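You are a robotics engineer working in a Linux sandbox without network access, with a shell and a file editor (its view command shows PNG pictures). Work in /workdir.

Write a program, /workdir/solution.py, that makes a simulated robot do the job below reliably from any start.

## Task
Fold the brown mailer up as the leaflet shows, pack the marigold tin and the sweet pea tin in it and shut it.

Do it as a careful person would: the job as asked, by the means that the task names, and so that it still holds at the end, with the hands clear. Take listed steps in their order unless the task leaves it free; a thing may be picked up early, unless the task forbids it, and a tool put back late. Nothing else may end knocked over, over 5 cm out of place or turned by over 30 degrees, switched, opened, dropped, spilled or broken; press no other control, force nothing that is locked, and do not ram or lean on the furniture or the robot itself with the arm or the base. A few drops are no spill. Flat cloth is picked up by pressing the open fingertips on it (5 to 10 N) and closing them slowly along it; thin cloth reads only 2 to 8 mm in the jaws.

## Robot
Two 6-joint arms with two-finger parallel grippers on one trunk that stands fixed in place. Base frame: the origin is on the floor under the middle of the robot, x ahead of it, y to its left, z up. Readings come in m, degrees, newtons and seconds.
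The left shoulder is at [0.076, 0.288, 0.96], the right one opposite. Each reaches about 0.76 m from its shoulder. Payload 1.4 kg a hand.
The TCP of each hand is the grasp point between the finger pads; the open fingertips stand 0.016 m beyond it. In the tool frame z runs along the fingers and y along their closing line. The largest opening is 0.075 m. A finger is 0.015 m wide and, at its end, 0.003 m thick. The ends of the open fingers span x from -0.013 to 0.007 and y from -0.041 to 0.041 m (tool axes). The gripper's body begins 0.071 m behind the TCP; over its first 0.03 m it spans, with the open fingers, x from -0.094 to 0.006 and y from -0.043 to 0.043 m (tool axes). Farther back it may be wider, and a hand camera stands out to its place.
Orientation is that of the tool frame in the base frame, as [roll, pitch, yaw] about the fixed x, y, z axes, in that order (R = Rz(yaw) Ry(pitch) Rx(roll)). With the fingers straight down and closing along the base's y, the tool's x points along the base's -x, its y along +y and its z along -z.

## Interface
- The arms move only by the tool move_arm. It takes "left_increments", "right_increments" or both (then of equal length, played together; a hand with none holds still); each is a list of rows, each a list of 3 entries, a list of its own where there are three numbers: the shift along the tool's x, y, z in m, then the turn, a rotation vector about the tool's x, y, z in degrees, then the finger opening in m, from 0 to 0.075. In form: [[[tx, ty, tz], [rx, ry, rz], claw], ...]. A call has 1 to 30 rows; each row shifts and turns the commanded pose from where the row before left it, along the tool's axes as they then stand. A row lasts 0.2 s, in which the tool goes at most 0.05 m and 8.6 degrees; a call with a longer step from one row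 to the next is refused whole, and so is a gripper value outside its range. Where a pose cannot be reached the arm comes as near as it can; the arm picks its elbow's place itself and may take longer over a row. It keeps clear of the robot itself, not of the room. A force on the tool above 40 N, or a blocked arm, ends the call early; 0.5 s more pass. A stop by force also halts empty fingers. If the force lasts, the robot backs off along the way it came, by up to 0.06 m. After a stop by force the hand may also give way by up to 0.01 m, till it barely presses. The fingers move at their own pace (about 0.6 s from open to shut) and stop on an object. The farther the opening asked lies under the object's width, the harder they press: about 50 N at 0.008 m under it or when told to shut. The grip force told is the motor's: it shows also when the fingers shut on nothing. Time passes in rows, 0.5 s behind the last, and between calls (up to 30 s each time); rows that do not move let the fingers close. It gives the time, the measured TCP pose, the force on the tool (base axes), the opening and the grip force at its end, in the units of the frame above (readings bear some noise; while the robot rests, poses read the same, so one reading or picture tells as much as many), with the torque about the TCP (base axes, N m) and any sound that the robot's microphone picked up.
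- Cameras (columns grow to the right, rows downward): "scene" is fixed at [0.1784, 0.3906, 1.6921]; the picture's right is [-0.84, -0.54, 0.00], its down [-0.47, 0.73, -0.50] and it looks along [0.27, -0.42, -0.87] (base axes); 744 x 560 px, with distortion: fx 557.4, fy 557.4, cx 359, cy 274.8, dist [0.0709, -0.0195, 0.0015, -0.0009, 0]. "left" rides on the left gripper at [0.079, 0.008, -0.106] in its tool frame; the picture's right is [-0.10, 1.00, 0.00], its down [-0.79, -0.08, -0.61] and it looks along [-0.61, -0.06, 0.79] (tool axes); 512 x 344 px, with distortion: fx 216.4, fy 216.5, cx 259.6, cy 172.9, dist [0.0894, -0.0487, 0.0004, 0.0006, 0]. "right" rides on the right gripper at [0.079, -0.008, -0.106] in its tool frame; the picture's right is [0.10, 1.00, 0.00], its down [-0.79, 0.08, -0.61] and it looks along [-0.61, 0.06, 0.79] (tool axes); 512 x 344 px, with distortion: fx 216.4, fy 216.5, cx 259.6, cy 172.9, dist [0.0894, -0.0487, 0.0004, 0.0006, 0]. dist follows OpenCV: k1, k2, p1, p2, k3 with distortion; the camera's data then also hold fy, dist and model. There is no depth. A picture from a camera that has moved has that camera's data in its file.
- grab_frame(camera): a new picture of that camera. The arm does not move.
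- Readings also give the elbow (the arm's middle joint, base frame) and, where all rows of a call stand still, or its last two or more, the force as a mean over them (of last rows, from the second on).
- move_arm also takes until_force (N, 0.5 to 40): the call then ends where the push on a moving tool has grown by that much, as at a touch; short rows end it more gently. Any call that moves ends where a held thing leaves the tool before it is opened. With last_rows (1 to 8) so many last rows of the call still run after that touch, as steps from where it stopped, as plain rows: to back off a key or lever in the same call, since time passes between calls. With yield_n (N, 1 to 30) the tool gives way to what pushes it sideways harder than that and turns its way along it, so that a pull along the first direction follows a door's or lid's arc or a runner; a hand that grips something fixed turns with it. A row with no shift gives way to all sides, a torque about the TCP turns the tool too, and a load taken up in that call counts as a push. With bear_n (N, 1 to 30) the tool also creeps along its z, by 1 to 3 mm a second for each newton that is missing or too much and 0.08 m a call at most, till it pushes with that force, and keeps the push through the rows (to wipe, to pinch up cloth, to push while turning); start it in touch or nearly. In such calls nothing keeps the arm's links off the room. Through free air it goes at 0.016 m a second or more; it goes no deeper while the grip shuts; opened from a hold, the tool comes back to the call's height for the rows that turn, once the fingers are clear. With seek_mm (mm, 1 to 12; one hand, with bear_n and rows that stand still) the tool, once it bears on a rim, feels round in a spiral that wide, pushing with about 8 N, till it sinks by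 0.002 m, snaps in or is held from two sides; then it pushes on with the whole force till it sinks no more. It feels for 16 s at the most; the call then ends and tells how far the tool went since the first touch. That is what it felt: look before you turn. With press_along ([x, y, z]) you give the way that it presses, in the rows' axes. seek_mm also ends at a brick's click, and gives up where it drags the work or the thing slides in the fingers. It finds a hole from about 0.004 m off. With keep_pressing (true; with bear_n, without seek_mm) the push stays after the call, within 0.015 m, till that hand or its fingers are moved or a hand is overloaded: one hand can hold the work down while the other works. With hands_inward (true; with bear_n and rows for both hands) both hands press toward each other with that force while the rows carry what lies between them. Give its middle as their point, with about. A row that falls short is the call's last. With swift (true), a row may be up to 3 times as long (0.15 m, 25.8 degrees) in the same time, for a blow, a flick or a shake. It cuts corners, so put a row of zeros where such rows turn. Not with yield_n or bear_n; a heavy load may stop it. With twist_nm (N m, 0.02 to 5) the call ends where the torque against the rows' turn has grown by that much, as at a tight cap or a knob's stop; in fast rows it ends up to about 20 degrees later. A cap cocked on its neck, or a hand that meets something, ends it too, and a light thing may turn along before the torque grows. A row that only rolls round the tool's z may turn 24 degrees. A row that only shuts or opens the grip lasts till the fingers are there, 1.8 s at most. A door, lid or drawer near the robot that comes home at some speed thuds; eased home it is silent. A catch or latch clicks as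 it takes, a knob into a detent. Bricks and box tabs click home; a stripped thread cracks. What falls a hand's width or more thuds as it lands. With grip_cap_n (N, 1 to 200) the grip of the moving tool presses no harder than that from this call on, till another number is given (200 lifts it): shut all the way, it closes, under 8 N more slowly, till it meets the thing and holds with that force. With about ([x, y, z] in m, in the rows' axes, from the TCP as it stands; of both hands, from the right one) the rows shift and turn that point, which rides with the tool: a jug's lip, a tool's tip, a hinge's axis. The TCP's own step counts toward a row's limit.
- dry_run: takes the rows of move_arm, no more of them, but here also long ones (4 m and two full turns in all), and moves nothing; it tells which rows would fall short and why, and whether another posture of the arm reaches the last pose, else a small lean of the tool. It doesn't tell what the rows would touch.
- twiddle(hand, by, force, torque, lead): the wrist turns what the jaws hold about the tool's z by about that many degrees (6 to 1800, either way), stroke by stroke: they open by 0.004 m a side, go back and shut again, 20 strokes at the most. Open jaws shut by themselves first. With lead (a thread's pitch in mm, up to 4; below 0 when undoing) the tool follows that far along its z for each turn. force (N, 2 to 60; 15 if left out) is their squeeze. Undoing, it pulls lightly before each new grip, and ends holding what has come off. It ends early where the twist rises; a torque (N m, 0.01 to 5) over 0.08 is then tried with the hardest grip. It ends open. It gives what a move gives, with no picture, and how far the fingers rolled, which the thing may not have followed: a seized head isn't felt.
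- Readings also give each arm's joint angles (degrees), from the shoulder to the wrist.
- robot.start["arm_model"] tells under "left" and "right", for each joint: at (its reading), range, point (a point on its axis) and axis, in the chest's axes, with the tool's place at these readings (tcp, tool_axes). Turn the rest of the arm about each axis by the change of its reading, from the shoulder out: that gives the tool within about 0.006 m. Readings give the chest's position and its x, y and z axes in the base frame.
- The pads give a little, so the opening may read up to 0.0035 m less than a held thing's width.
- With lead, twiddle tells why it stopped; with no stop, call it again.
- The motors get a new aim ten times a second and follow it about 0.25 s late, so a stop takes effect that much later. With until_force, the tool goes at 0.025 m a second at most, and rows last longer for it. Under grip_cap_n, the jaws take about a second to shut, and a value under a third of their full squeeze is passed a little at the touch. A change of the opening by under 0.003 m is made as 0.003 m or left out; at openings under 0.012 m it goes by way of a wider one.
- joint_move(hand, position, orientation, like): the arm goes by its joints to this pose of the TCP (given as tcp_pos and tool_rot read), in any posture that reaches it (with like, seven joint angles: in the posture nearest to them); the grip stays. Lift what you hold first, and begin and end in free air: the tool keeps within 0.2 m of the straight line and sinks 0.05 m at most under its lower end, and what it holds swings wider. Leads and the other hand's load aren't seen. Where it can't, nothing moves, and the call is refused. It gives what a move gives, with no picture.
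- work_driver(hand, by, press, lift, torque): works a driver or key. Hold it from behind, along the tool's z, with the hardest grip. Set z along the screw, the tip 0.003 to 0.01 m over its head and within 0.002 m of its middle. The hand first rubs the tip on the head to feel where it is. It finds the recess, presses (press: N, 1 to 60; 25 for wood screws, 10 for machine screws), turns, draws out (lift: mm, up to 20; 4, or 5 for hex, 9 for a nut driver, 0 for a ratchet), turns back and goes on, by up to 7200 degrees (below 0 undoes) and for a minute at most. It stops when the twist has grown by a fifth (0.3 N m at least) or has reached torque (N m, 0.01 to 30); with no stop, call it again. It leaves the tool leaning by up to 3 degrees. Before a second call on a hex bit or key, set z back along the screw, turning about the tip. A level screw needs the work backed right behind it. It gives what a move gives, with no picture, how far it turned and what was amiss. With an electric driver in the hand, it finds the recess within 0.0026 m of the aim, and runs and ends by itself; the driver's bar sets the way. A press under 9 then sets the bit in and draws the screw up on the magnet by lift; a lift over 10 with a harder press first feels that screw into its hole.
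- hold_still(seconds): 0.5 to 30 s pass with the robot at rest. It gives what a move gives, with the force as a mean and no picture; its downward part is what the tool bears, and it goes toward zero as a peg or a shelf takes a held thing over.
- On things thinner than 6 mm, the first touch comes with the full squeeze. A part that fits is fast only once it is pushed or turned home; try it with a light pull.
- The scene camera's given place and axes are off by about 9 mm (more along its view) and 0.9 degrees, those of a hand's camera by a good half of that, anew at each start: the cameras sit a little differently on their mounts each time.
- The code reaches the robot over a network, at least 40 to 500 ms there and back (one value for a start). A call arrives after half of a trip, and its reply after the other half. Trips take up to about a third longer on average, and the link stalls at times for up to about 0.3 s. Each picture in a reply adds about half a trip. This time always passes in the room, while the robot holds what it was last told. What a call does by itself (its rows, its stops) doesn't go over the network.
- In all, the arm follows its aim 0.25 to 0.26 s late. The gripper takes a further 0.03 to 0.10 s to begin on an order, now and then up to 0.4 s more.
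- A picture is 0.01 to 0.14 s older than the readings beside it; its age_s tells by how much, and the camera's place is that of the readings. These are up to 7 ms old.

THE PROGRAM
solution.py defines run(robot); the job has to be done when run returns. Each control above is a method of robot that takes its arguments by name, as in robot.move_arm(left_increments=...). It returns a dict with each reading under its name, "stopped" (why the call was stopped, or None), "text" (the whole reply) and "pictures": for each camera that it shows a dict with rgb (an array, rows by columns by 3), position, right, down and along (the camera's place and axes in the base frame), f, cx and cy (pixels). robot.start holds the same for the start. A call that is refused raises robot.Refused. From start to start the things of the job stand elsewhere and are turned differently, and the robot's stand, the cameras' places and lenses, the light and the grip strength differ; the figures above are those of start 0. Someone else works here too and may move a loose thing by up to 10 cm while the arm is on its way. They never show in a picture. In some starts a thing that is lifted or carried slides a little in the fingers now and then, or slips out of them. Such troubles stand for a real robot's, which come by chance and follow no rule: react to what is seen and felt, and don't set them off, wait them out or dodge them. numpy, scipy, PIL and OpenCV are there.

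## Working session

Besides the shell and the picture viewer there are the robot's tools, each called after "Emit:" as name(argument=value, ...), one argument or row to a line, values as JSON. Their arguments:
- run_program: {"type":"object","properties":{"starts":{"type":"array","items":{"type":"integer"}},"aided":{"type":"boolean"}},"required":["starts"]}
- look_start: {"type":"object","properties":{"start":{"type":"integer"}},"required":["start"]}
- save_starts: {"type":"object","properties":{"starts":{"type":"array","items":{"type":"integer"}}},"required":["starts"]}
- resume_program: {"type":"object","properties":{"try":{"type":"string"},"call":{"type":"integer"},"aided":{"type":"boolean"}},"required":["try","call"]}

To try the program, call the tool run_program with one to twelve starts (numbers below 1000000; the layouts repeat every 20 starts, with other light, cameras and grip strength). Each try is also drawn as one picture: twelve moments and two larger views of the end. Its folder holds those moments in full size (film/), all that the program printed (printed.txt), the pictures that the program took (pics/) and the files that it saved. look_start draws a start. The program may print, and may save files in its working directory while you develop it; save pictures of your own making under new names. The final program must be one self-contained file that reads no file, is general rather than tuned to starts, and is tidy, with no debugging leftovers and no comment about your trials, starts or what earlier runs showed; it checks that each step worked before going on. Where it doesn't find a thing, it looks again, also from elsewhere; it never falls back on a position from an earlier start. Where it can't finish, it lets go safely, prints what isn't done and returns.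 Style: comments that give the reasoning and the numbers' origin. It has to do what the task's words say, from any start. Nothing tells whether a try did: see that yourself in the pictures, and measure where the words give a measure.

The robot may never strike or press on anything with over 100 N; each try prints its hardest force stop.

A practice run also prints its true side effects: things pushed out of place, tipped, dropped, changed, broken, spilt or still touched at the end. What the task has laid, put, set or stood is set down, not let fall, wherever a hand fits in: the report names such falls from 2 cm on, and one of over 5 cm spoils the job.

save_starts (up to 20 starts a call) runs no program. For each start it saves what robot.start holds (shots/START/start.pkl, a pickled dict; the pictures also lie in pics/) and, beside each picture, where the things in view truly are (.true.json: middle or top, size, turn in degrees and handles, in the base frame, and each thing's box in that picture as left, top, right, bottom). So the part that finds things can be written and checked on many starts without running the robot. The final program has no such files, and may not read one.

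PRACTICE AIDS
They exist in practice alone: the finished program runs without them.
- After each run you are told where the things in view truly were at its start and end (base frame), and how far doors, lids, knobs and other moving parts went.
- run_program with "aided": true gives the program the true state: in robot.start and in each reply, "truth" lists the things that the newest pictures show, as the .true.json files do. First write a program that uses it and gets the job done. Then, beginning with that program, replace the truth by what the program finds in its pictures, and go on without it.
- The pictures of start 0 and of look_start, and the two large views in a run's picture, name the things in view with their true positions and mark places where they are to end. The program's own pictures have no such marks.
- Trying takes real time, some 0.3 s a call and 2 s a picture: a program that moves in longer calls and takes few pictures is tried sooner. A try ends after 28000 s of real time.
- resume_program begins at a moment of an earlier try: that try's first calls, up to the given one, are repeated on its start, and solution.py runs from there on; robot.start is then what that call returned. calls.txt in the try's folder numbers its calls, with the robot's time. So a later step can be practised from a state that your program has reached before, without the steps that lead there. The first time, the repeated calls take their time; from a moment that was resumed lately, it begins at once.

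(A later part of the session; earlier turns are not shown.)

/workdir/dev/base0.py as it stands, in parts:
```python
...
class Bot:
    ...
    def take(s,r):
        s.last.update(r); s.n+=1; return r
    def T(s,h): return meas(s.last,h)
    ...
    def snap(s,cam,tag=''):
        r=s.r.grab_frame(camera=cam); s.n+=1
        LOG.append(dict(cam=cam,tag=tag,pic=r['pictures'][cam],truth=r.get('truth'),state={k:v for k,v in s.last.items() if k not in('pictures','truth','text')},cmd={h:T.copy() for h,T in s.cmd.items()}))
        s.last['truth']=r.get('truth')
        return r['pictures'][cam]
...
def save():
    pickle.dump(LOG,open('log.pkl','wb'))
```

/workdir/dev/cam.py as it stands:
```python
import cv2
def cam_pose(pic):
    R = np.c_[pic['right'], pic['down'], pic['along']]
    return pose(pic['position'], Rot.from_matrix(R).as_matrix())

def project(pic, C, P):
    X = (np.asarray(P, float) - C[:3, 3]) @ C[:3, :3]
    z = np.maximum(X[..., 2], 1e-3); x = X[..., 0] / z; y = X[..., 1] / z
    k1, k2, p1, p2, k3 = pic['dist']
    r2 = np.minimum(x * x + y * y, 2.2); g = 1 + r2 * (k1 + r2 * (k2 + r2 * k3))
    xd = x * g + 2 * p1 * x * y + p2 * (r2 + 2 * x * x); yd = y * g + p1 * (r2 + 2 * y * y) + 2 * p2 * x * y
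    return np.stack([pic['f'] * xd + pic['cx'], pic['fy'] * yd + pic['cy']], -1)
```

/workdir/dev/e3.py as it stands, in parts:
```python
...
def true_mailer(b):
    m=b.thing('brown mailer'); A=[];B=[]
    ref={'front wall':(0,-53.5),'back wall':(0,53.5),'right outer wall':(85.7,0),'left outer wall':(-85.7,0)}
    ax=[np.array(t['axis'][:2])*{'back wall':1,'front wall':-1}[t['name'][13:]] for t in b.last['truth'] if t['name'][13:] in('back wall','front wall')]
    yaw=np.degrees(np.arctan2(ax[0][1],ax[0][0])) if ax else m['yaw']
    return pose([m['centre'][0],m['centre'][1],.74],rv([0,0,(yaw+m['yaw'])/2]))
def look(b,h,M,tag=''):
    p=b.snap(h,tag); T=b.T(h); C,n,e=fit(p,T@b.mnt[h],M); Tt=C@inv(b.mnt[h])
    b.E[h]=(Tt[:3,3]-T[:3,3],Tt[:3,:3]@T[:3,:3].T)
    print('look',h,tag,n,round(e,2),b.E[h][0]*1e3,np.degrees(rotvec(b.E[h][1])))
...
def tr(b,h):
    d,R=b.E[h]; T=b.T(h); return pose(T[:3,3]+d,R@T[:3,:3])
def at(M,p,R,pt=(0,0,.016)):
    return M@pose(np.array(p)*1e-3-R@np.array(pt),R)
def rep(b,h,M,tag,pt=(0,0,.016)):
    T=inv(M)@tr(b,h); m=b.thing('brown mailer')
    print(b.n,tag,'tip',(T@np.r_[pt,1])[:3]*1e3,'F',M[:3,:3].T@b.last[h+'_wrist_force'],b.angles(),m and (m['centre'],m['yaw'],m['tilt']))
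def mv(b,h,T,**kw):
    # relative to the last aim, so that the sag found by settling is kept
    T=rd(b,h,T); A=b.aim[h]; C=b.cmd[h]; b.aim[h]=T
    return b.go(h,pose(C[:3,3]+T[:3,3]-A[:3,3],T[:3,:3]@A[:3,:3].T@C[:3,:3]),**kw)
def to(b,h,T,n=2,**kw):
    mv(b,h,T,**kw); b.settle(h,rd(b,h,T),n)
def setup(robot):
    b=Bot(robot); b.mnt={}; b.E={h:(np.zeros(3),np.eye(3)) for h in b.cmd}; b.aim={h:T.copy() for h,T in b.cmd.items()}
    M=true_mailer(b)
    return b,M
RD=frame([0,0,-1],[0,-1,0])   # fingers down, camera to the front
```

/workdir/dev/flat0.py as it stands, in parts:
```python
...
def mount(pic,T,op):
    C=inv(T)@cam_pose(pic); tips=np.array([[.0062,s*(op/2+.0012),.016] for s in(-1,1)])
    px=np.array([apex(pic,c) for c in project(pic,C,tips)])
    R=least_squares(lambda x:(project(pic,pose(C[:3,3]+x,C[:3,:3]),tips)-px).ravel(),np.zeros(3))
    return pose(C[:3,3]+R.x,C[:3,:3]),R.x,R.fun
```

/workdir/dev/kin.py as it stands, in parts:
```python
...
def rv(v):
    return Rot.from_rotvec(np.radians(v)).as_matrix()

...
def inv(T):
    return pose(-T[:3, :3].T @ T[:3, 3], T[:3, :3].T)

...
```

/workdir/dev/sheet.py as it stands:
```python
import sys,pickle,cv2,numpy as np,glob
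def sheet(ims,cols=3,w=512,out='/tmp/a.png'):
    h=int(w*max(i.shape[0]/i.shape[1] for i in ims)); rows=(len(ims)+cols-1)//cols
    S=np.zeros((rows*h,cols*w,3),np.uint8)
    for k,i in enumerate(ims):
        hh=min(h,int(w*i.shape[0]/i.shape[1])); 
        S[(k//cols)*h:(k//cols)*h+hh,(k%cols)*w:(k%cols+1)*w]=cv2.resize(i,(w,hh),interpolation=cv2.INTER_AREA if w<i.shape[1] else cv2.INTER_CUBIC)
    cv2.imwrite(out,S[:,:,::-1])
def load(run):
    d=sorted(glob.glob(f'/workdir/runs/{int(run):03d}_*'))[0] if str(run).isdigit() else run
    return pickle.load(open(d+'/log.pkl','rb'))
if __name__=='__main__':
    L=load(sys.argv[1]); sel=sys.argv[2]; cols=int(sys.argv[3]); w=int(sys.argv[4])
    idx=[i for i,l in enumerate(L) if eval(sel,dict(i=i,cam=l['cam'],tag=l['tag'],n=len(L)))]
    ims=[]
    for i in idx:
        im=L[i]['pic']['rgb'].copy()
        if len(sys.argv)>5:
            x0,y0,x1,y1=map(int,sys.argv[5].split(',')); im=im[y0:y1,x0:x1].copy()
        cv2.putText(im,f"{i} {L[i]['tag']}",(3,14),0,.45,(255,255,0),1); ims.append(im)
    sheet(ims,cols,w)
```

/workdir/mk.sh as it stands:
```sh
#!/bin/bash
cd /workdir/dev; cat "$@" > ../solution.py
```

Emit:
run_program(
  starts=[5],
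  aided=true,
)

```text
start 5: the program ran to its end; ended at 32 s after 40 calls; force stops 0; side effects: wj mailer is still touched; picture: runs/005_start5/film.png
truly, at the start (base frame, m): brown mailer middle [0.336, 0.158, 0.741], turned -87.0 degrees; marigold tin middle [0.469, -0.187, 0.764], turned 33.0 degrees; brown mailer inside top [0.34, 0.158, 0.742], turned -87.0 degrees; sweet pea tin middle [0.414, -0.113, 0.764], turned 41.0 degrees; brown mailer front wall middle [0.257, 0.153, 0.741], turned to 0.0 degrees (shut 90.0, open 0.0); brown mailer left front ear middle [0.252, 0.26, 0.741], turned to -0.0 degrees (shut 90.0, open 0.0); brown mailer left outer wall middle [0.329, 0.269, 0.741], turned to -0.0 degrees (shut 90.0, open 0.0); brown mailer left wall top middle [0.328, 0.298, 0.741], turned to 0.0 degrees (shut 90.0, open 0.0); brown mailer back wall middle [0.415, 0.162, 0.741], turned to -0.0 degrees (shut 90.0, open 0.0); brown mailer right front ear middle [0.264, 0.047, 0.741], turned to -0.0 degrees (shut 90.0, open 0.0); brown mailer left inner wall middle [0.326, 0.325, 0.741], turned to 0.0 degrees (shut 90.0, open 0.0); brown mailer left back ear middle [0.408, 0.269, 0.741], turned to 0.0 degrees (shut 90.0, open 0.0); brown mailer right outer wall middle [0.342, 0.046, 0.741], turned to -0.0 degrees (shut 90.0, open 0.0); brown mailer right wall top middle [0.344, 0.018, 0.741], turned to 0.0 degrees (shut 90.0, open 0.0); brown mailer right back ear middle [0.42, 0.056, 0.741], turned to 0.0 degrees (shut 90.0, open 0.0); brown mailer right inner wall middle [0.346, -0.01, 0.741], turned to 0.0 degrees (shut 90.0, open 0.0)
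truly, at the end (base frame, m): brown mailer middle [0.337, 0.153, 0.741], turned -86.0 degrees; marigold tin middle [0.469, -0.187, 0.764], turned 33.0 degrees; brown mailer inside top [0.341, 0.153, 0.742], turned -86.0 degrees; sweet pea tin middle [0.414, -0.113, 0.764], turned 41.0 degrees; brown mailer left wall top middle [0.329, 0.293, 0.741], turned to -0.0 degrees (shut 90.0, open 0.0); brown mailer left inner wall middle [0.327, 0.321, 0.741], turned to 0.0 degrees (shut 90.0, open 0.0); brown mailer left outer wall middle [0.33, 0.265, 0.741], turned to 0.0 degrees (shut 90.0, open 0.0); brown mailer back wall middle [0.417, 0.158, 0.741], turned to -0.0 degrees (shut 90.0, open 0.0); brown mailer front wall middle [0.258, 0.148, 0.741], turned to 0.0 degrees (shut 90.0, open 0.0); brown mailer left front ear middle [0.253, 0.254, 0.741], turned to 0.0 degrees (shut 90.0, open 0.0); brown mailer right outer wall middle [0.345, 0.041, 0.741], turned to 0.0 degrees (shut 90.0, open 0.0); brown mailer left back ear middle [0.408, 0.264, 0.741], turned to 0.0 degrees (shut 90.0, open 0.0); brown mailer right back ear middle [0.422, 0.051, 0.741], turned to 0.0 degrees (shut 90.0, open 0.0); brown mailer right front ear middle [0.266, 0.042, 0.741], turned to 0.0 degrees (shut 90.0, open 0.0); brown mailer right wall top middle [0.346, 0.013, 0.741], turned to -0.0 degrees (shut 90.0, open 0.0); brown mailer right inner wall middle [0.348, -0.015, 0.741], turned to -0.0 degrees (shut 90.0, open 0.0)
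truly, parts that move: brown mailer front wall turns from 90 (shut) to 0 (open) degrees: 0 at the start, 0 to 0 on the way, 0 at the end; brown mailer left front ear turns from 90 (shut) to 0 (open) degrees: -0 at the start, -0 to -0 on the way, 0 at the end; brown mailer left outer wall turns from 90 (shut) to 0 (open) degrees: -0 at the start, -0 to -0 on the way, 0 at the end; brown mailer left wall top turns from 90 (shut) to 0 (open) degrees: 0 at the start, 0 to 0 on the way, -0 at the end; brown mailer back wall turns from 90 (shut) to 0 (open) degrees: -0 at the start, -0 to -0 on the way, -0 at the end; brown mailer right front ear turns from 90 (shut) to 0 (open) degrees: -0 at the start, -0 to -0 on the way, 0 at the end; brown mailer left inner wall turns from 90 (shut) to 0 (open) degrees: 0 at the start, 0 to 0 on the way, 0 at the end; brown mailer left back ear turns from 90 (shut) to 0 (open) degrees: 0 at the start, 0 to 0 on the way, 0 at the end
left [-2.6 -5.5  3.8] [ 0.   0.5 -0.  -0.4]
right [  6.3  -4.7 -10.6] [-0.   0.1  0.  -0.1]
look right  202 0.26 [-2.9 -5.2 -0.9] [0.  0.4 0.3]
10 hold tip [18.8  1.   3.8] F [ 3.6 -3.4  4.3]  ([0.337, 0.159, 0.741], -87.0, 0)
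look left  207 0.25 [-1.7 -1.5  3.6] [2.2 2.3 2.2]
16 hover tip [-202.6    1.9    5.4] F [-0.5  0.1  4.1]  ([0.337, 0.159, 0.741], -87.0, 0)
17 down2 tip [-202.9    2.3    5.1] F [-0.1 -0.5  5.9]  ([0.337, 0.159, 0.741], -87.0, 0)
18 down0 tip [-202.8    2.6    4.9] F [-0.4 -1.7  6.8]  ([0.337, 0.159, 0.741], -87.0, 0)
19 down-2 tip [-203.6    2.7    4.8] F [ 0.9 -1.1  9.6]  ([0.337, 0.159, 0.741], -87.0, 0)
20 down-4 tip [-203.3    2.8    4.6] F [ 0.  -1.7 10.9]  ([0.337, 0.159, 0.741], -87.0, 0)
22 in-199 tip [-202.5    2.7    4.7] F [-0.9 -1.9 10.1]  ([0.337, 0.159, 0.741], -87.0, 0)
23 in-196 tip [-202.3    2.7    4.6] F [-2.1 -0.5 10.4]  ([0.337, 0.16, 0.741], -87.0, 0)
24 in-193 tip [-201.9    2.8    4.7] F [-5.4  0.7 10.2]  ([0.337, 0.16, 0.741], -87.0, 0)
25 in-190 tip [-201.8    3.     4.5] F [-5.5  1.9 10.7]  ([0.337, 0.16, 0.741], -87.0, 0)
26 in-187 tip [-201.6    3.     4.5] F [-5.4  1.4 11.4]  ([0.337, 0.16, 0.741], -87.0, 0)
27 in-184 tip [-201.1    3.1    4.5] F [-7.6  2.5  9.5]  ([0.337, 0.16, 0.741], -87.0, 0)
28 in-181 tip [-201.     2.8    4.2] F [-5.9  0.6 10.9]  ([0.337, 0.16, 0.741], -87.0, 0)
30 up0 tip [-201.1    2.7    4.4] F [-6.2  1.6 10.1]  ([0.337, 0.16, 0.741], -87.0, 0)
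31 up3 tip [-200.9    2.7    4.7] F [-5.8  3.2  7.7]  ([0.337, 0.16, 0.741], -87.0, 0)
32 up6 tip [-198.7    2.5    4.8] F [-5.6  2.7  3.6]  ([0.337, 0.16, 0.741], -87.0, 0)
33 up9 tip [-193.7    2.     5.3] F [-4.9  3.3  2.5]  ([0.337, 0.16, 0.741], -87.0, 0)
34 up12 tip [-189.8    0.6    5.5] F [-4.5  3.5  0.2]  ([0.337, 0.158, 0.741], -87.0, 0)
35 up15 tip [-186.3   -2.4    6.2] F [-2.7  3.  -1.8]  ([0.337, 0.154, 0.741], -86.0, 0)
36 up18 tip [-176.5   -3.6    9.9] F [-0.8  2.3 -1.2]  ([0.337, 0.153, 0.741], -86.0, 0)
37 up21 tip [-173.9   -4.6   12.5] F [-1.6  2.5 -0.8]  ([0.337, 0.153, 0.741], -86.0, 0)
38 up24 tip [-171.1   -6.2   15.7] F [-0.7  1.3 -1.6]  ([0.337, 0.153, 0.741], -86.0, 0)
```

```bash
cd /workdir/dev; cat >> e3.py <<'E'
def touch(b,h,M,p,R,pt=(0,0,.016),step=2,zmin=-8):
    # lower in steps till the tip stops following; the height error goes into the correction
    z=p[2]; hist=[]
    while z>zmin:
        z-=step; mv(b,h,at(M,(p[0],p[1],z),R,pt)); zt=(inv(M)@tr(b,h)@np.r_[pt,1])[2]*1e3; hist.append((z,round(zt,1),b.last[h+'_wrist_force'][2]))
        if zt-z>3: break
    print('touch',h,[(a,float(c),d) for a,c,d in hist[-4:]]); return z,zt
E
cat > e3r.py <<'E'
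def run(robot):
    b,M=setup(robot)
    to(b,'left',at(M,(-160,0,80),RD),0); to(b,'right',at(M,(100,0,100),rv([0,0,45])@RD),0)
    for h in b.cmd:
        b.mnt[h],x,f=mount(b.snap(h),b.T(h),.075)
    Rh=rv([0,25,0])@rv([0,0,10])@RD
    to(b,'right',at(M,(20,0,25),Rh),1,op=0); look(b,'right',M)
    to(b,'right',at(M,(20,0,8),Rh),1)
    mv(b,'right',at(M,(20,0,-22),Rh),v=.006); rep(b,'right',M,'hold')
    pt=(0,.0375,.016)
    for a in (10,25,0,40):
        M=true_mailer(b)
        Rl=rv([0,-a,0])@RD
        to(b,'left',at(M,(-205,0,20),Rl,pt),1); look(b,'left',M)
        to(b,'left',at(M,(-198,0,9),Rl,pt),2)
        z,zt=touch(b,'left',M,(-198,0,9),Rl,pt)
        for u in (-190,-182,-174):
            mv(b,'left',at(M,(u,0,z+1),Rl,pt)); rep(b,'left',M,'in%d'%u,pt)
        b.snap('left')
        for dz in (4,8,12,16,22):
            mv(b,'left',at(M,(-174,0,z+dz),Rl,pt)); rep(b,'left',M,'up%d'%dz,pt)
        b.snap('left')
        mv(b,'left',at(M,(-215,0,25),Rl,pt)); rep(b,'left',M,'off',pt)
    save()
E
../mk.sh kin.py cam.py base0.py flat0.py e3.py e3r.py
```

```text
(no output)
```

Emit:
run_program(
  starts=[5],
  aided=true,
)

```text
start 5: the program ran to its end; ended at 73 s after 95 calls; force stops 0; side effects: wj mailer is still touched; picture: runs/006_start5/film.png
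truly, at the start (base frame, m): brown mailer middle [0.336, 0.158, 0.741], turned -87.0 degrees; marigold tin middle [0.469, -0.187, 0.764], turned 33.0 degrees; brown mailer inside top [0.34, 0.158, 0.742], turned -87.0 degrees; sweet pea tin middle [0.414, -0.113, 0.764], turned 41.0 degrees; brown mailer front wall middle [0.257, 0.153, 0.741], turned to 0.0 degrees (shut 90.0, open 0.0); brown mailer left front ear middle [0.252, 0.26, 0.741], turned to -0.0 degrees (shut 90.0, open 0.0); brown mailer left outer wall middle [0.329, 0.269, 0.741], turned to -0.0 degrees (shut 90.0, open 0.0); brown mailer left wall top middle [0.328, 0.298, 0.741], turned to 0.0 degrees (shut 90.0, open 0.0); brown mailer back wall middle [0.415, 0.162, 0.741], turned to -0.0 degrees (shut 90.0, open 0.0); brown mailer right front ear middle [0.264, 0.047, 0.741], turned to -0.0 degrees (shut 90.0, open 0.0); brown mailer left inner wall middle [0.326, 0.325, 0.741], turned to 0.0 degrees (shut 90.0, open 0.0); brown mailer left back ear middle [0.408, 0.269, 0.741], turned to 0.0 degrees (shut 90.0, open 0.0); brown mailer right outer wall middle [0.342, 0.046, 0.741], turned to -0.0 degrees (shut 90.0, open 0.0); brown mailer right wall top middle [0.344, 0.018, 0.741], turned to 0.0 degrees (shut 90.0, open 0.0); brown mailer right back ear middle [0.42, 0.056, 0.741], turned to 0.0 degrees (shut 90.0, open 0.0); brown mailer right inner wall middle [0.346, -0.01, 0.741], turned to 0.0 degrees (shut 90.0, open 0.0)
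truly, at the end (base frame, m): brown mailer middle [0.338, 0.165, 0.741], turned -87.0 degrees; marigold tin middle [0.469, -0.187, 0.764], turned 33.0 degrees; brown mailer inside top [0.342, 0.165, 0.742], turned -87.0 degrees; sweet pea tin middle [0.414, -0.113, 0.764], turned 41.0 degrees; brown mailer left inner wall middle [0.328, 0.333, 0.742], turned to 0.6 degrees (shut 90.0, open 0.0); brown mailer back wall middle [0.417, 0.169, 0.741], turned to 0.0 degrees (shut 90.0, open 0.0); brown mailer left wall top middle [0.33, 0.305, 0.741], turned to 0.5 degrees (shut 90.0, open 0.0); brown mailer right outer wall middle [0.344, 0.053, 0.741], turned to 0.0 degrees (shut 90.0, open 0.0); brown mailer front wall middle [0.259, 0.16, 0.741], turned to 0.0 degrees (shut 90.0, open 0.0); brown mailer left outer wall middle [0.332, 0.276, 0.741], turned to 0.0 degrees (shut 90.0, open 0.0); brown mailer right back ear middle [0.422, 0.063, 0.741], turned to 0.0 degrees (shut 90.0, open 0.0); brown mailer right wall top middle [0.346, 0.025, 0.741], turned to -0.0 degrees (shut 90.0, open 0.0); brown mailer right front ear middle [0.266, 0.054, 0.741], turned to 0.0 degrees (shut 90.0, open 0.0); brown mailer left back ear middle [0.41, 0.276, 0.741], turned to 0.0 degrees (shut 90.0, open 0.0); brown mailer left front ear middle [0.254, 0.267, 0.741], turned to 0.0 degrees (shut 90.0, open 0.0); brown mailer right inner wall middle [0.347, -0.003, 0.741], turned to -0.0 degrees (shut 90.0, open 0.0)
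truly, parts that move: brown mailer front wall turns from 90 (shut) to 0 (open) degrees: 0 at the start, 0 to 0 on the way, 0 at the end; brown mailer left front ear turns from 90 (shut) to 0 (open) degrees: -0 at the start, -0 to -0 on the way, 0 at the end; brown mailer left outer wall turns from 90 (shut) to 0 (open) degrees: -0 at the start, -0 to 2.9 on the way, 0 at the end; brown mailer left wall top turns from 90 (shut) to 0 (open) degrees: 0 at the start, 0 to 3.8 on the way, 0.5 at the end; brown mailer back wall turns from 90 (shut) to 0 (open) degrees: -0 at the start, -0 to -0 on the way, 0 at the end; brown mailer right front ear turns from 90 (shut) to 0 (open) degrees: -0 at the start, -0 to -0 on the way, 0 at the end; brown mailer left inner wall turns from 90 (shut) to 0 (open) degrees: 0 at the start, 0 to 3.6 on the way, 0.6 at the end; brown mailer left back ear turns from 90 (shut) to 0 (open) degrees: 0 at the start, 0 to 0 on the way, 0 at the end
] F [-8.1  1.7 -0.7] liw=1 lwt=1 ([0.338, 0.164, 0.741], -87.0, 0)
49 up12 tip [-190.7    0.5    5.3] F [-5.7  1.7 -2.2] liw=1 lwt=1 low=1 ([0.338, 0.164, 0.741], -87.0, 0)
50 up16 tip [-190.5    0.3    9.8] F [-5.5  1.6 -1.9] liw=1 lwt=2 low=2 ([0.338, 0.164, 0.741], -87.0, 0)
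51 up22 tip [-190.     0.5   14.6] F [-3.5  2.8 -2.4] liw=4 lwt=4 low=3 ([0.338, 0.164, 0.741], -87.0, 0)
53 off tip [-214.9   -2.5   23.5] F [ 2.6 -2.5  0.9] liw=1 lwt=1 ([0.338, 0.164, 0.741], -87.0, 0)
look left  190 0.27 [-0.9 -0.2  1.7] [1.9 0.5 2.7]
touch left [(5, 6.0, 1.9), (3, 4.8, 2.2), (1, 3.5, 2.2), (-1, 3.4, 4.5)]
65 in-190 tip [-196.6    2.7    4.3] F [-3.4  0.5  4.6] liw=1 lwt=1 ([0.338, 0.164, 0.741], -87.0, 0)
66 in-182 tip [-195.5    2.7    6.2] F [-5.5  1.3  4.6] liw=1 lwt=1 ([0.338, 0.164, 0.741], -87.0, 0)
67 in-174 tip [-194.8    2.7    7.7] F [-6.5 -0.   5.8] liw=1 lwt=1 ([0.338, 0.164, 0.741], -87.0, 0)
69 up4 tip [-181.4    2.3    6.5] F [-1.5  0.7  0.9] lwt=1 liw=1 ([0.338, 0.164, 0.741], -87.0, 0)
70 up8 tip [-178.5    1.6    6.5] F [-0.7  1.1  0.4] lwt=1 liw=1 ([0.338, 0.164, 0.741], -87.0, 0)
71 up12 tip [-178.2   -0.7    7.1] F [ 0.2  2.6 -2.5] lwt=1 liw=1 ([0.338, 0.164, 0.741], -87.0, 0)
72 up16 tip [-178.1   -1.5   10.5] F [-0.9  0.8 -3.6] lwt=1 liw=1 ([0.338, 0.164, 0.741], -87.0, 0)
73 up22 tip [-178.2   -2.9   16.4] F [-0.7  0.2 -2. ] lwt=1 liw=1 ([0.338, 0.164, 0.741], -87.0, 0)
75 off tip [-217.7   -3.7   20.8] F [ 0.7 -0.9 -1.8] liw=1 lwt=1 ([0.338, 0.164, 0.741], -87.0, 0)
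look left  271 0.26 [-2.  -0.3  2.3] [1.9 3.2 0.8]
touch left [(7, 7.6, -0.6), (5, 7.2, -0.6), (3, 7.1, 1.4)]
85 in-190 tip [-194.5    2.6    6.5] F [-2.8  2.1 -0.4] liw=1 lwt=1 ([0.338, 0.165, 0.741], -87.0, 0)
86 in-182 tip [-193.6    6.9    6.6] F [-5.6  2.4  0.7] liw=1 lwt=1 ([0.338, 0.165, 0.741], -87.0, 0)
87 in-174 tip [-193.     7.5    6.4] F [-6.7  1.6  2.1] liw=1 lwt=1 ([0.338, 0.165, 0.741], -87.0, 0)
89 up4 tip [-193.     7.5    6.5] F [-6.8  2.4  1. ] liw=1 lwt=1 ([0.338, 0.165, 0.741], -87.0, 0)
90 up8 tip [-193.     7.8    7. ] F [-7.7  2.8 -1.5] liw=1 lwt=1 ([0.338, 0.165, 0.741], -87.0, 0)
91 up12 tip [-180.3    5.9   13.7] F [-2.1  3.9 -1.1] liw=1 ([0.338, 0.165, 0.741], -87.0, 0)
92 up16 tip [-178.     2.3   17.7] F [-1.1  2.  -2.8] liw=1 ([0.338, 0.165, 0.741], -87.0, 0)
93 up22 tip [-177.6    2.2   24.1] F [-1.3  2.6 -2.1] liw=1 ([0.338, 0.165, 0.741], -87.0, 0)
95 off tip [-213.9    3.7   30.2] F [ 3.2 -3.5  1.9] liw=1 ([0.338, 0.165, 0.741], -87.0, 0)
```

```bash
cd /workdir; head -27 runs/006_start5/printed.txt | cut -c1-130; python3 dev/sheet.py 6 "cam=='left' and tag=='' and i in (4,5,7,8,10,13)" 3 600 150,80,406,252
```

```text
look right  202 0.27 [-2.9 -5.2 -0.9] [0.  0.4 0.3]
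10 hold tip [14.9  2.2  2.6] F [ 6.1 -4.7  8.9]  ([0.337, 0.163, 0.741], -87.0, 0)
look left  180 0.26 [-1.   0.1  3.3] [2.3 1.4 2.3]
touch left [(5, 4.5, 2.9), (3, 3.7, 3.4), (1, 3.5, 4.9), (-1, 3.4, 6.4)]
22 in-190 tip [-195.2   -0.9    3.5] F [-3.1  1.4  5. ]  ([0.338, 0.163, 0.741], -87.0, 0)
23 in-182 tip [-192.9   -0.8    3.3] F [-3.4 -0.2  3.8]  ([0.338, 0.164, 0.741], -87.0, 0)
24 in-174 tip [-191.1   -0.9    3.2] F [-5.   1.5  4.9]  ([0.338, 0.164, 0.741], -87.0, 0)
26 up4 tip [-191.1   -0.9    3.4] F [-5.   1.4  2.9]  ([0.338, 0.164, 0.741], -87.0, 0)
27 up8 tip [-190.9   -1.1    3.8] F [-5.   3.1 -1.6]  ([0.338, 0.164, 0.741], -87.0, 0)
28 up12 tip [-190.8   -1.5    5.1] F [-5.3  3.  -2. ] low=1 ([0.338, 0.164, 0.741], -87.0, 0)
29 up16 tip [-190.8   -1.4    9.1] F [-5.2  2.1 -1.7] lwt=1 low=2 ([0.338, 0.164, 0.741], -87.0, 0)
30 up22 tip [-190.3   -1.9   14.9] F [-4.3 -0.4 -3.2] liw=3 lwt=3 low=3 ([0.338, 0.164, 0.741], -87.0, 0)
32 off tip [-214.4   -4.9   20. ] F [ 0.6 -1.8 -0.7] liw=1 lwt=1 ([0.338, 0.164, 0.741], -87.0, 0)
look left  275 0.25 [-1.1  0.1  2.2] [2.1 2.3 1.7]
touch left [(7, 7.2, 2.1), (5, 5.7, 1.7), (3, 4.7, 3.0), (1, 4.5, 4.1)]
43 in-190 tip [-196.5    0.2    4.5] F [-4.8  3.5  1.5] liw=1 lwt=1 ([0.338, 0.164, 0.741], -87.0, 0)
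44 in-182 tip [-194.2    1.     4.4] F [-5.2  1.4  3. ] liw=1 lwt=1 ([0.338, 0.164, 0.741], -87.0, 0)
45 in-174 tip [-191.1    1.6    4.4] F [-6.8  1.7  4.6] liw=1 lwt=1 ([0.338, 0.164, 0.741], -87.0, 0)
47 up4 tip [-191.     1.2    4.5] F [-6.5  2.2  3. ] liw=1 lwt=1 ([0.338, 0.164, 0.741], -87.0, 0)
48 up8 tip [-190.7    0.7    4.8] F [-8.1  1.7 -0.7] liw=1 lwt=1 ([0.338, 0.164, 0.741], -87.0, 0)
49 up12 tip [-190.7    0.5    5.3] F [-5.7  1.7 -2.2] liw=1 lwt=1 low=1 ([0.338, 0.164, 0.741], -87.0, 0)
50 up16 tip [-190.5    0.3    9.8] F [-5.5  1.6 -1.9] liw=1 lwt=2 low=2 ([0.338, 0.164, 0.741], -87.0, 0)
51 up22 tip [-190.     0.5   14.6] F [-3.5  2.8 -2.4] liw=4 lwt=4 low=3 ([0.338, 0.164, 0.741], -87.0, 0)
53 off tip [-214.9   -2.5   23.5] F [ 2.6 -2.5  0.9] liw=1 lwt=1 ([0.338, 0.164, 0.741], -87.0, 0)
look left  190 0.27 [-0.9 -0.2  1.7] [1.9 0.5 2.7]
touch left [(5, 6.0, 1.9), (3, 4.8, 2.2), (1, 3.5, 2.2), (-1, 3.4, 4.5)]
65 in-190 tip [-196.6    2.7    4.3] F [-3.4  0.5  4.6] liw=1 lwt=1 ([0.338, 0.164, 0.741], -87.0, 0)
```

View /tmp/a.png

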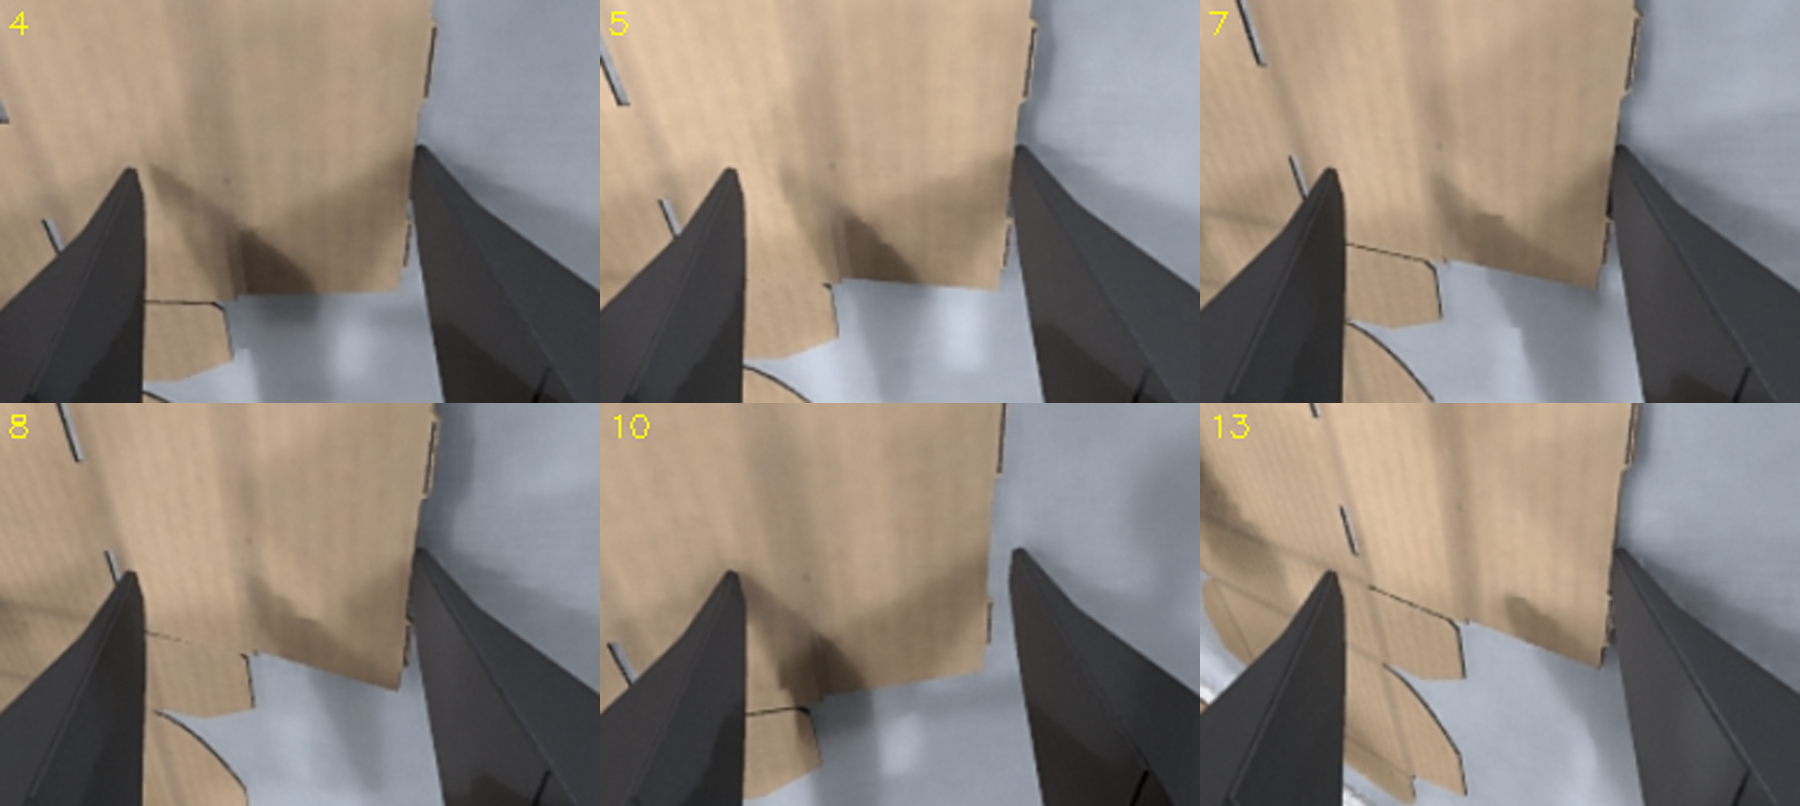

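```bash
cd /workdir/dev; cat > e3r.py <<'E'
def run(robot):
    b,M=setup(robot)
    to(b,'left',at(M,(-160,0,80),RD),0); to(b,'right',at(M,(100,0,100),rv([0,0,45])@RD),0)
    for h in b.cmd:
        b.mnt[h],x,f=mount(b.snap(h),b.T(h),.075)
    Rh=rv([0,25,0])@rv([0,0,10])@RD
    to(b,'right',at(M,(60,0,25),Rh),1,op=0); look(b,'right',M)
    to(b,'right',at(M,(60,0,8),Rh),1)
    mv(b,'right',at(M,(60,0,-22),Rh),v=.006); rep(b,'right',M,'hold')
    pt=(0,.0375,.016)
    M=true_mailer(b)
    Rl=rv([0,-18,0])@RD
    to(b,'left',at(M,(-205,0,20),Rl,pt),1); look(b,'left',M)
    to(b,'left',at(M,(-198,0,9),Rl,pt),2)
    z,zt=touch(b,'left',M,(-198,0,9),Rl,pt)
    mv(b,'left',at(M,(-174,0,z+1),Rl,pt),v=.008)
    for u,w in((-174,12),(-172,24),(-165,36),(-155,45),(-145,48),(-135,48),(-120,45)):
        mv(b,'left',at(M,(u,0,w),Rl,pt),v=.008); rep(b,'left',M,'lift',pt)
    b.snap('scene')
    mv(b,'left',at(M,(-215,0,30),Rl,pt)); rep(b,'left',M,'off',pt)
    b.take(robot.hold_still(seconds=10)); rep(b,'left',M,'10s',pt)
    for u in(-120,-100,-80,-60,-40):
        mv(b,'left',at(M,(-215,0,12),Rl,pt))
        mv(b,'left',at(M,(-150,0,15),Rl,pt),v=.015)
        mv(b,'left',at(M,(u,0,35),Rl,pt),v=.015); rep(b,'left',M,'push',pt); b.snap('scene')
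        mv(b,'left',at(M,(-170,0,25),Rl,pt)); rep(b,'left',M,'off',pt)
    b.take(robot.hold_still(seconds=20)); rep(b,'left',M,'20s',pt)
    save()
E
../mk.sh kin.py cam.py base0.py flat0.py e3.py e3r.py
```

```text
(no output)
```

Emit:
run_program(
  starts=[5],
  aided=true,
)

```text
start 5: the program ran to its end; ended at 89 s after 57 calls; force stops 0; side effects: wj mailer is still touched; picture: runs/007_start5/film.png
truly, at the start (base frame, m): brown mailer middle [0.336, 0.158, 0.741], turned -87.0 degrees; marigold tin middle [0.469, -0.187, 0.764], turned 33.0 degrees; brown mailer inside top [0.34, 0.158, 0.742], turned -87.0 degrees; sweet pea tin middle [0.414, -0.113, 0.764], turned 41.0 degrees; brown mailer front wall middle [0.257, 0.153, 0.741], turned to 0.0 degrees (shut 90.0, open 0.0); brown mailer left front ear middle [0.252, 0.26, 0.741], turned to -0.0 degrees (shut 90.0, open 0.0); brown mailer left outer wall middle [0.329, 0.269, 0.741], turned to -0.0 degrees (shut 90.0, open 0.0); brown mailer left wall top middle [0.328, 0.298, 0.741], turned to 0.0 degrees (shut 90.0, open 0.0); brown mailer back wall middle [0.415, 0.162, 0.741], turned to -0.0 degrees (shut 90.0, open 0.0); brown mailer right front ear middle [0.264, 0.047, 0.741], turned to -0.0 degrees (shut 90.0, open 0.0); brown mailer left inner wall middle [0.326, 0.325, 0.741], turned to 0.0 degrees (shut 90.0, open 0.0); brown mailer left back ear middle [0.408, 0.269, 0.741], turned to 0.0 degrees (shut 90.0, open 0.0); brown mailer right outer wall middle [0.342, 0.046, 0.741], turned to -0.0 degrees (shut 90.0, open 0.0); brown mailer right wall top middle [0.344, 0.018, 0.741], turned to 0.0 degrees (shut 90.0, open 0.0); brown mailer right back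 ear middle [0.42, 0.056, 0.741], turned to 0.0 degrees (shut 90.0, open 0.0); brown mailer right inner wall middle [0.346, -0.01, 0.741], turned to 0.0 degrees (shut 90.0, open 0.0)
truly, at the end (base frame, m): brown mailer middle [0.338, 0.165, 0.741], turned -87.0 degrees; marigold tin middle [0.469, -0.187, 0.764], turned 33.0 degrees; brown mailer inside top [0.342, 0.165, 0.742], turned -87.0 degrees; sweet pea tin middle [0.414, -0.113, 0.764], turned 41.0 degrees; brown mailer left wall top middle [0.33, 0.305, 0.741], turned to -0.0 degrees (shut 90.0, open 0.0); brown mailer right outer wall middle [0.344, 0.053, 0.741], turned to 0.0 degrees (shut 90.0, open 0.0); brown mailer left outer wall middle [0.332, 0.277, 0.741], turned to 0.0 degrees (shut 90.0, open 0.0); brown mailer left inner wall middle [0.329, 0.333, 0.741], turned to -0.0 degrees (shut 90.0, open 0.0); brown mailer right wall top middle [0.346, 0.025, 0.741], turned to -0.0 degrees (shut 90.0, open 0.0); brown mailer right back ear middle [0.422, 0.063, 0.741], turned to 0.0 degrees (shut 90.0, open 0.0); brown mailer right front ear middle [0.266, 0.054, 0.741], turned to 0.0 degrees (shut 90.0, open 0.0); brown mailer left front ear middle [0.254, 0.267, 0.741], turned to 0.0 degrees (shut 90.0, open 0.0); brown mailer left back ear middle [0.41, 0.276, 0.741], turned to 0.0 degrees (shut 90.0, open 0.0); brown mailer back wall middle [0.418, 0.169, 0.741], turned to -0.0 degrees (shut 90.0, open 0.0); brown mailer right inner wall middle [0.348, -0.003, 0.741], turned to -0.0 degrees (shut 90.0, open 0.0); brown mailer front wall middle [0.259, 0.16, 0.741], turned to 0.0 degrees (shut 90.0, open 0.0)
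truly, parts that move: brown mailer front wall turns from 90 (shut) to 0 (open) degrees: 0 at the start, 0 to 0 on the way, 0 at the end; brown mailer left front ear turns from 90 (shut) to 0 (open) degrees: -0 at the start, -0 to -0 on the way, 0 at the end; brown mailer left outer wall turns from 90 (shut) to 0 (open) degrees: -0 at the start, -0 to -0 on the way, 0 at the end; brown mailer left wall top turns from 90 (shut) to 0 (open) degrees: 0 at the start, 0 to 0 on the way, -0 at the end; brown mailer back wall turns from 90 (shut) to 0 (open) degrees: -0 at the start, -0 to -0 on the way, -0 at the end; brown mailer right front ear turns from 90 (shut) to 0 (open) degrees: -0 at the start, -0 to -0 on the way, 0 at the end; brown mailer left inner wall turns from 90 (shut) to 0 (open) degrees: 0 at the start, 0 to 0 on the way, -0 at the end; brown mailer left back ear turns from 90 (shut) to 0 (open) degrees: 0 at the start, 0 to 0 on the way, 0 at the end
look right  261 0.25 [-2.7 -3.9  0.4] [0.4 0.1 0.3]
10 hold tip [54.9  2.   2.8] F [ 5.5 -4.  10.1]  ([0.337, 0.162, 0.741], -87.0, 0)
look left  212 0.32 [-1.2 -0.7  2.7] [2.2 1.9 2.1]
touch left [(7, 7.5, 1.6), (5, 5.5, 1.6), (3, 4.3, 1.9), (1, 4.1, 2.7)]
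22 lift tip [-181.1    1.4    6.8] F [-2.1  2.7 -1.7]  ([0.338, 0.163, 0.741], -87.0, 0)
23 lift tip [-174.1   -1.9   18.8] F [-1.2  4.1 -3.4]  ([0.338, 0.163, 0.741], -87.0, 0)
24 lift tip [-166.3   -2.6   30. ] F [-0.6  0.1 -1.8]  ([0.338, 0.163, 0.741], -87.0, 0)
25 lift tip [-156.7   -2.4   39. ] F [-0.8  1.9 -1.2]  ([0.338, 0.163, 0.741], -87.0, 0)
26 lift tip [-146.9   -2.    42.3] F [-0.5 -1.3 -0.2]  ([0.338, 0.163, 0.741], -87.0, 0)
27 lift tip [-137.    -1.8   43.6] F [-1.8  2.6 -0.2]  ([0.338, 0.163, 0.741], -87.0, 0)
28 lift tip [-122.5    0.6   42.2] F [-0.8  2.1 -0.5]  ([0.338, 0.163, 0.741], -87.0, 0)
30 off tip [-213.2   -1.5   30.3] F [ 1.5 -3.8 -0.2]  ([0.338, 0.163, 0.741], -87.0, 0)
31 10s tip [-213.5   -1.    30.4] F [ 1.4 -1.8  0.1]  ([0.338, 0.163, 0.741], -87.0, 0)
34 push tip [-119.9   -4.    29.1] F [-1.1 -0.6 -1.6]  ([0.338, 0.163, 0.741], -87.0, 0)
36 off tip [-169.1   -1.8   25. ] F [ 0.2 -1.7  1.6]  ([0.338, 0.163, 0.741], -87.0, 0)
39 push tip [-100.    -1.6   30.4] F [-0.4  0.9 -1.8]  ([0.338, 0.164, 0.741], -87.0, 0)
41 off tip [-170.    -4.5   22.9] F [ 1.9 -4.3  1.6]  ([0.338, 0.164, 0.741], -87.0, 0)
44 push tip [-79.5  -6.5  30. ] F [-1.6  1.7 -0.1]  ([0.338, 0.164, 0.741], -87.0, 0)
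46 off tip [-170.5   -1.9   24.8] F [ 1.  -5.2  1.6]  ([0.338, 0.164, 0.741], -87.0, 0)
49 push tip [-60.   -8.1  29.4] F [-0.6 -0.5 -1.9]  ([0.338, 0.164, 0.741], -87.0, 0)
51 off tip [-169.4   -3.1   22.7] F [ 0.6 -1.2  0.3]  ([0.338, 0.164, 0.741], -87.0, 0)
54 push tip [-38.5  -7.8  30.3] F [-0.5 -0.4 -1.3]  ([0.338, 0.164, 0.741], -87.0, 0)
56 off tip [-170.3   -3.    24.8] F [ 1.1 -2.1 -0.2]  ([0.338, 0.165, 0.741], -87.0, 0)
57 20s tip [-170.3   -2.    25. ] F [ 1.6 -2.   1.4]  ([0.338, 0.165, 0.741], -87.0, 0)
```

```bash
cd /workdir/dev; cat > e3r.py <<'E'
def run(robot):
    b,M=setup(robot)
    to(b,'left',at(M,(-160,0,80),RD),0); to(b,'right',at(M,(100,0,100),rv([0,0,45])@RD),0)
    for h in b.cmd:
        b.mnt[h],x,f=mount(b.snap(h),b.T(h),.075)
    Rh=rv([0,25,0])@rv([0,0,10])@RD
    to(b,'right',at(M,(60,0,25),Rh),1,op=0); look(b,'right',M)
    to(b,'right',at(M,(60,0,8),Rh),1)
    mv(b,'right',at(M,(60,0,-22),Rh),v=.006); rep(b,'right',M,'hold')
    pt=(0,.0375,.016)
    for k in range(3):
        M=true_mailer(b)
        Rl=rv([0,-15,0])@RD
        to(b,'left',at(M,(-205,0,20),Rl,pt),1); look(b,'left',M)
        to(b,'left',at(M,(-198,0,9),Rl,pt),2)
        z,zt=touch(b,'left',M,(-198,0,9),Rl,pt)
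        mv(b,'left',at(M,(-172,0,zt-6),Rl,pt),v=.008); rep(b,'left',M,'in',pt)
        mv(b,'left',at(M,(-174,0,14),Rl,pt),v=.005); rep(b,'left',M,'up',pt)
        if (inv(M)@tr(b,'left')@np.r_[pt,1])[0]<-.186: break
    for u,w in((-172,24),(-165,36),(-155,45),(-145,48),(-135,48),(-120,45)):
        mv(b,'left',at(M,(u,0,w),Rl,pt),v=.008); rep(b,'left',M,'lift',pt)
    b.snap('scene')
    mv(b,'left',at(M,(-215,0,30),Rl,pt)); rep(b,'left',M,'off',pt)
    b.take(robot.hold_still(seconds=10)); rep(b,'left',M,'10s',pt)
    for u in(-120,-100,-80,-60,-40):
        mv(b,'left',at(M,(-215,0,12),Rl,pt))
        mv(b,'left',at(M,(-150,0,15),Rl,pt),v=.015)
        mv(b,'left',at(M,(u,0,35),Rl,pt),v=.015); rep(b,'left',M,'push',pt); b.snap('scene')
        mv(b,'left',at(M,(-170,0,25),Rl,pt)); rep(b,'left',M,'off',pt)
    b.take(robot.hold_still(seconds=20)); rep(b,'left',M,'20s',pt)
    save()
E
../mk.sh kin.py cam.py base0.py flat0.py e3.py e3r.py
```

```text
(no output)
```

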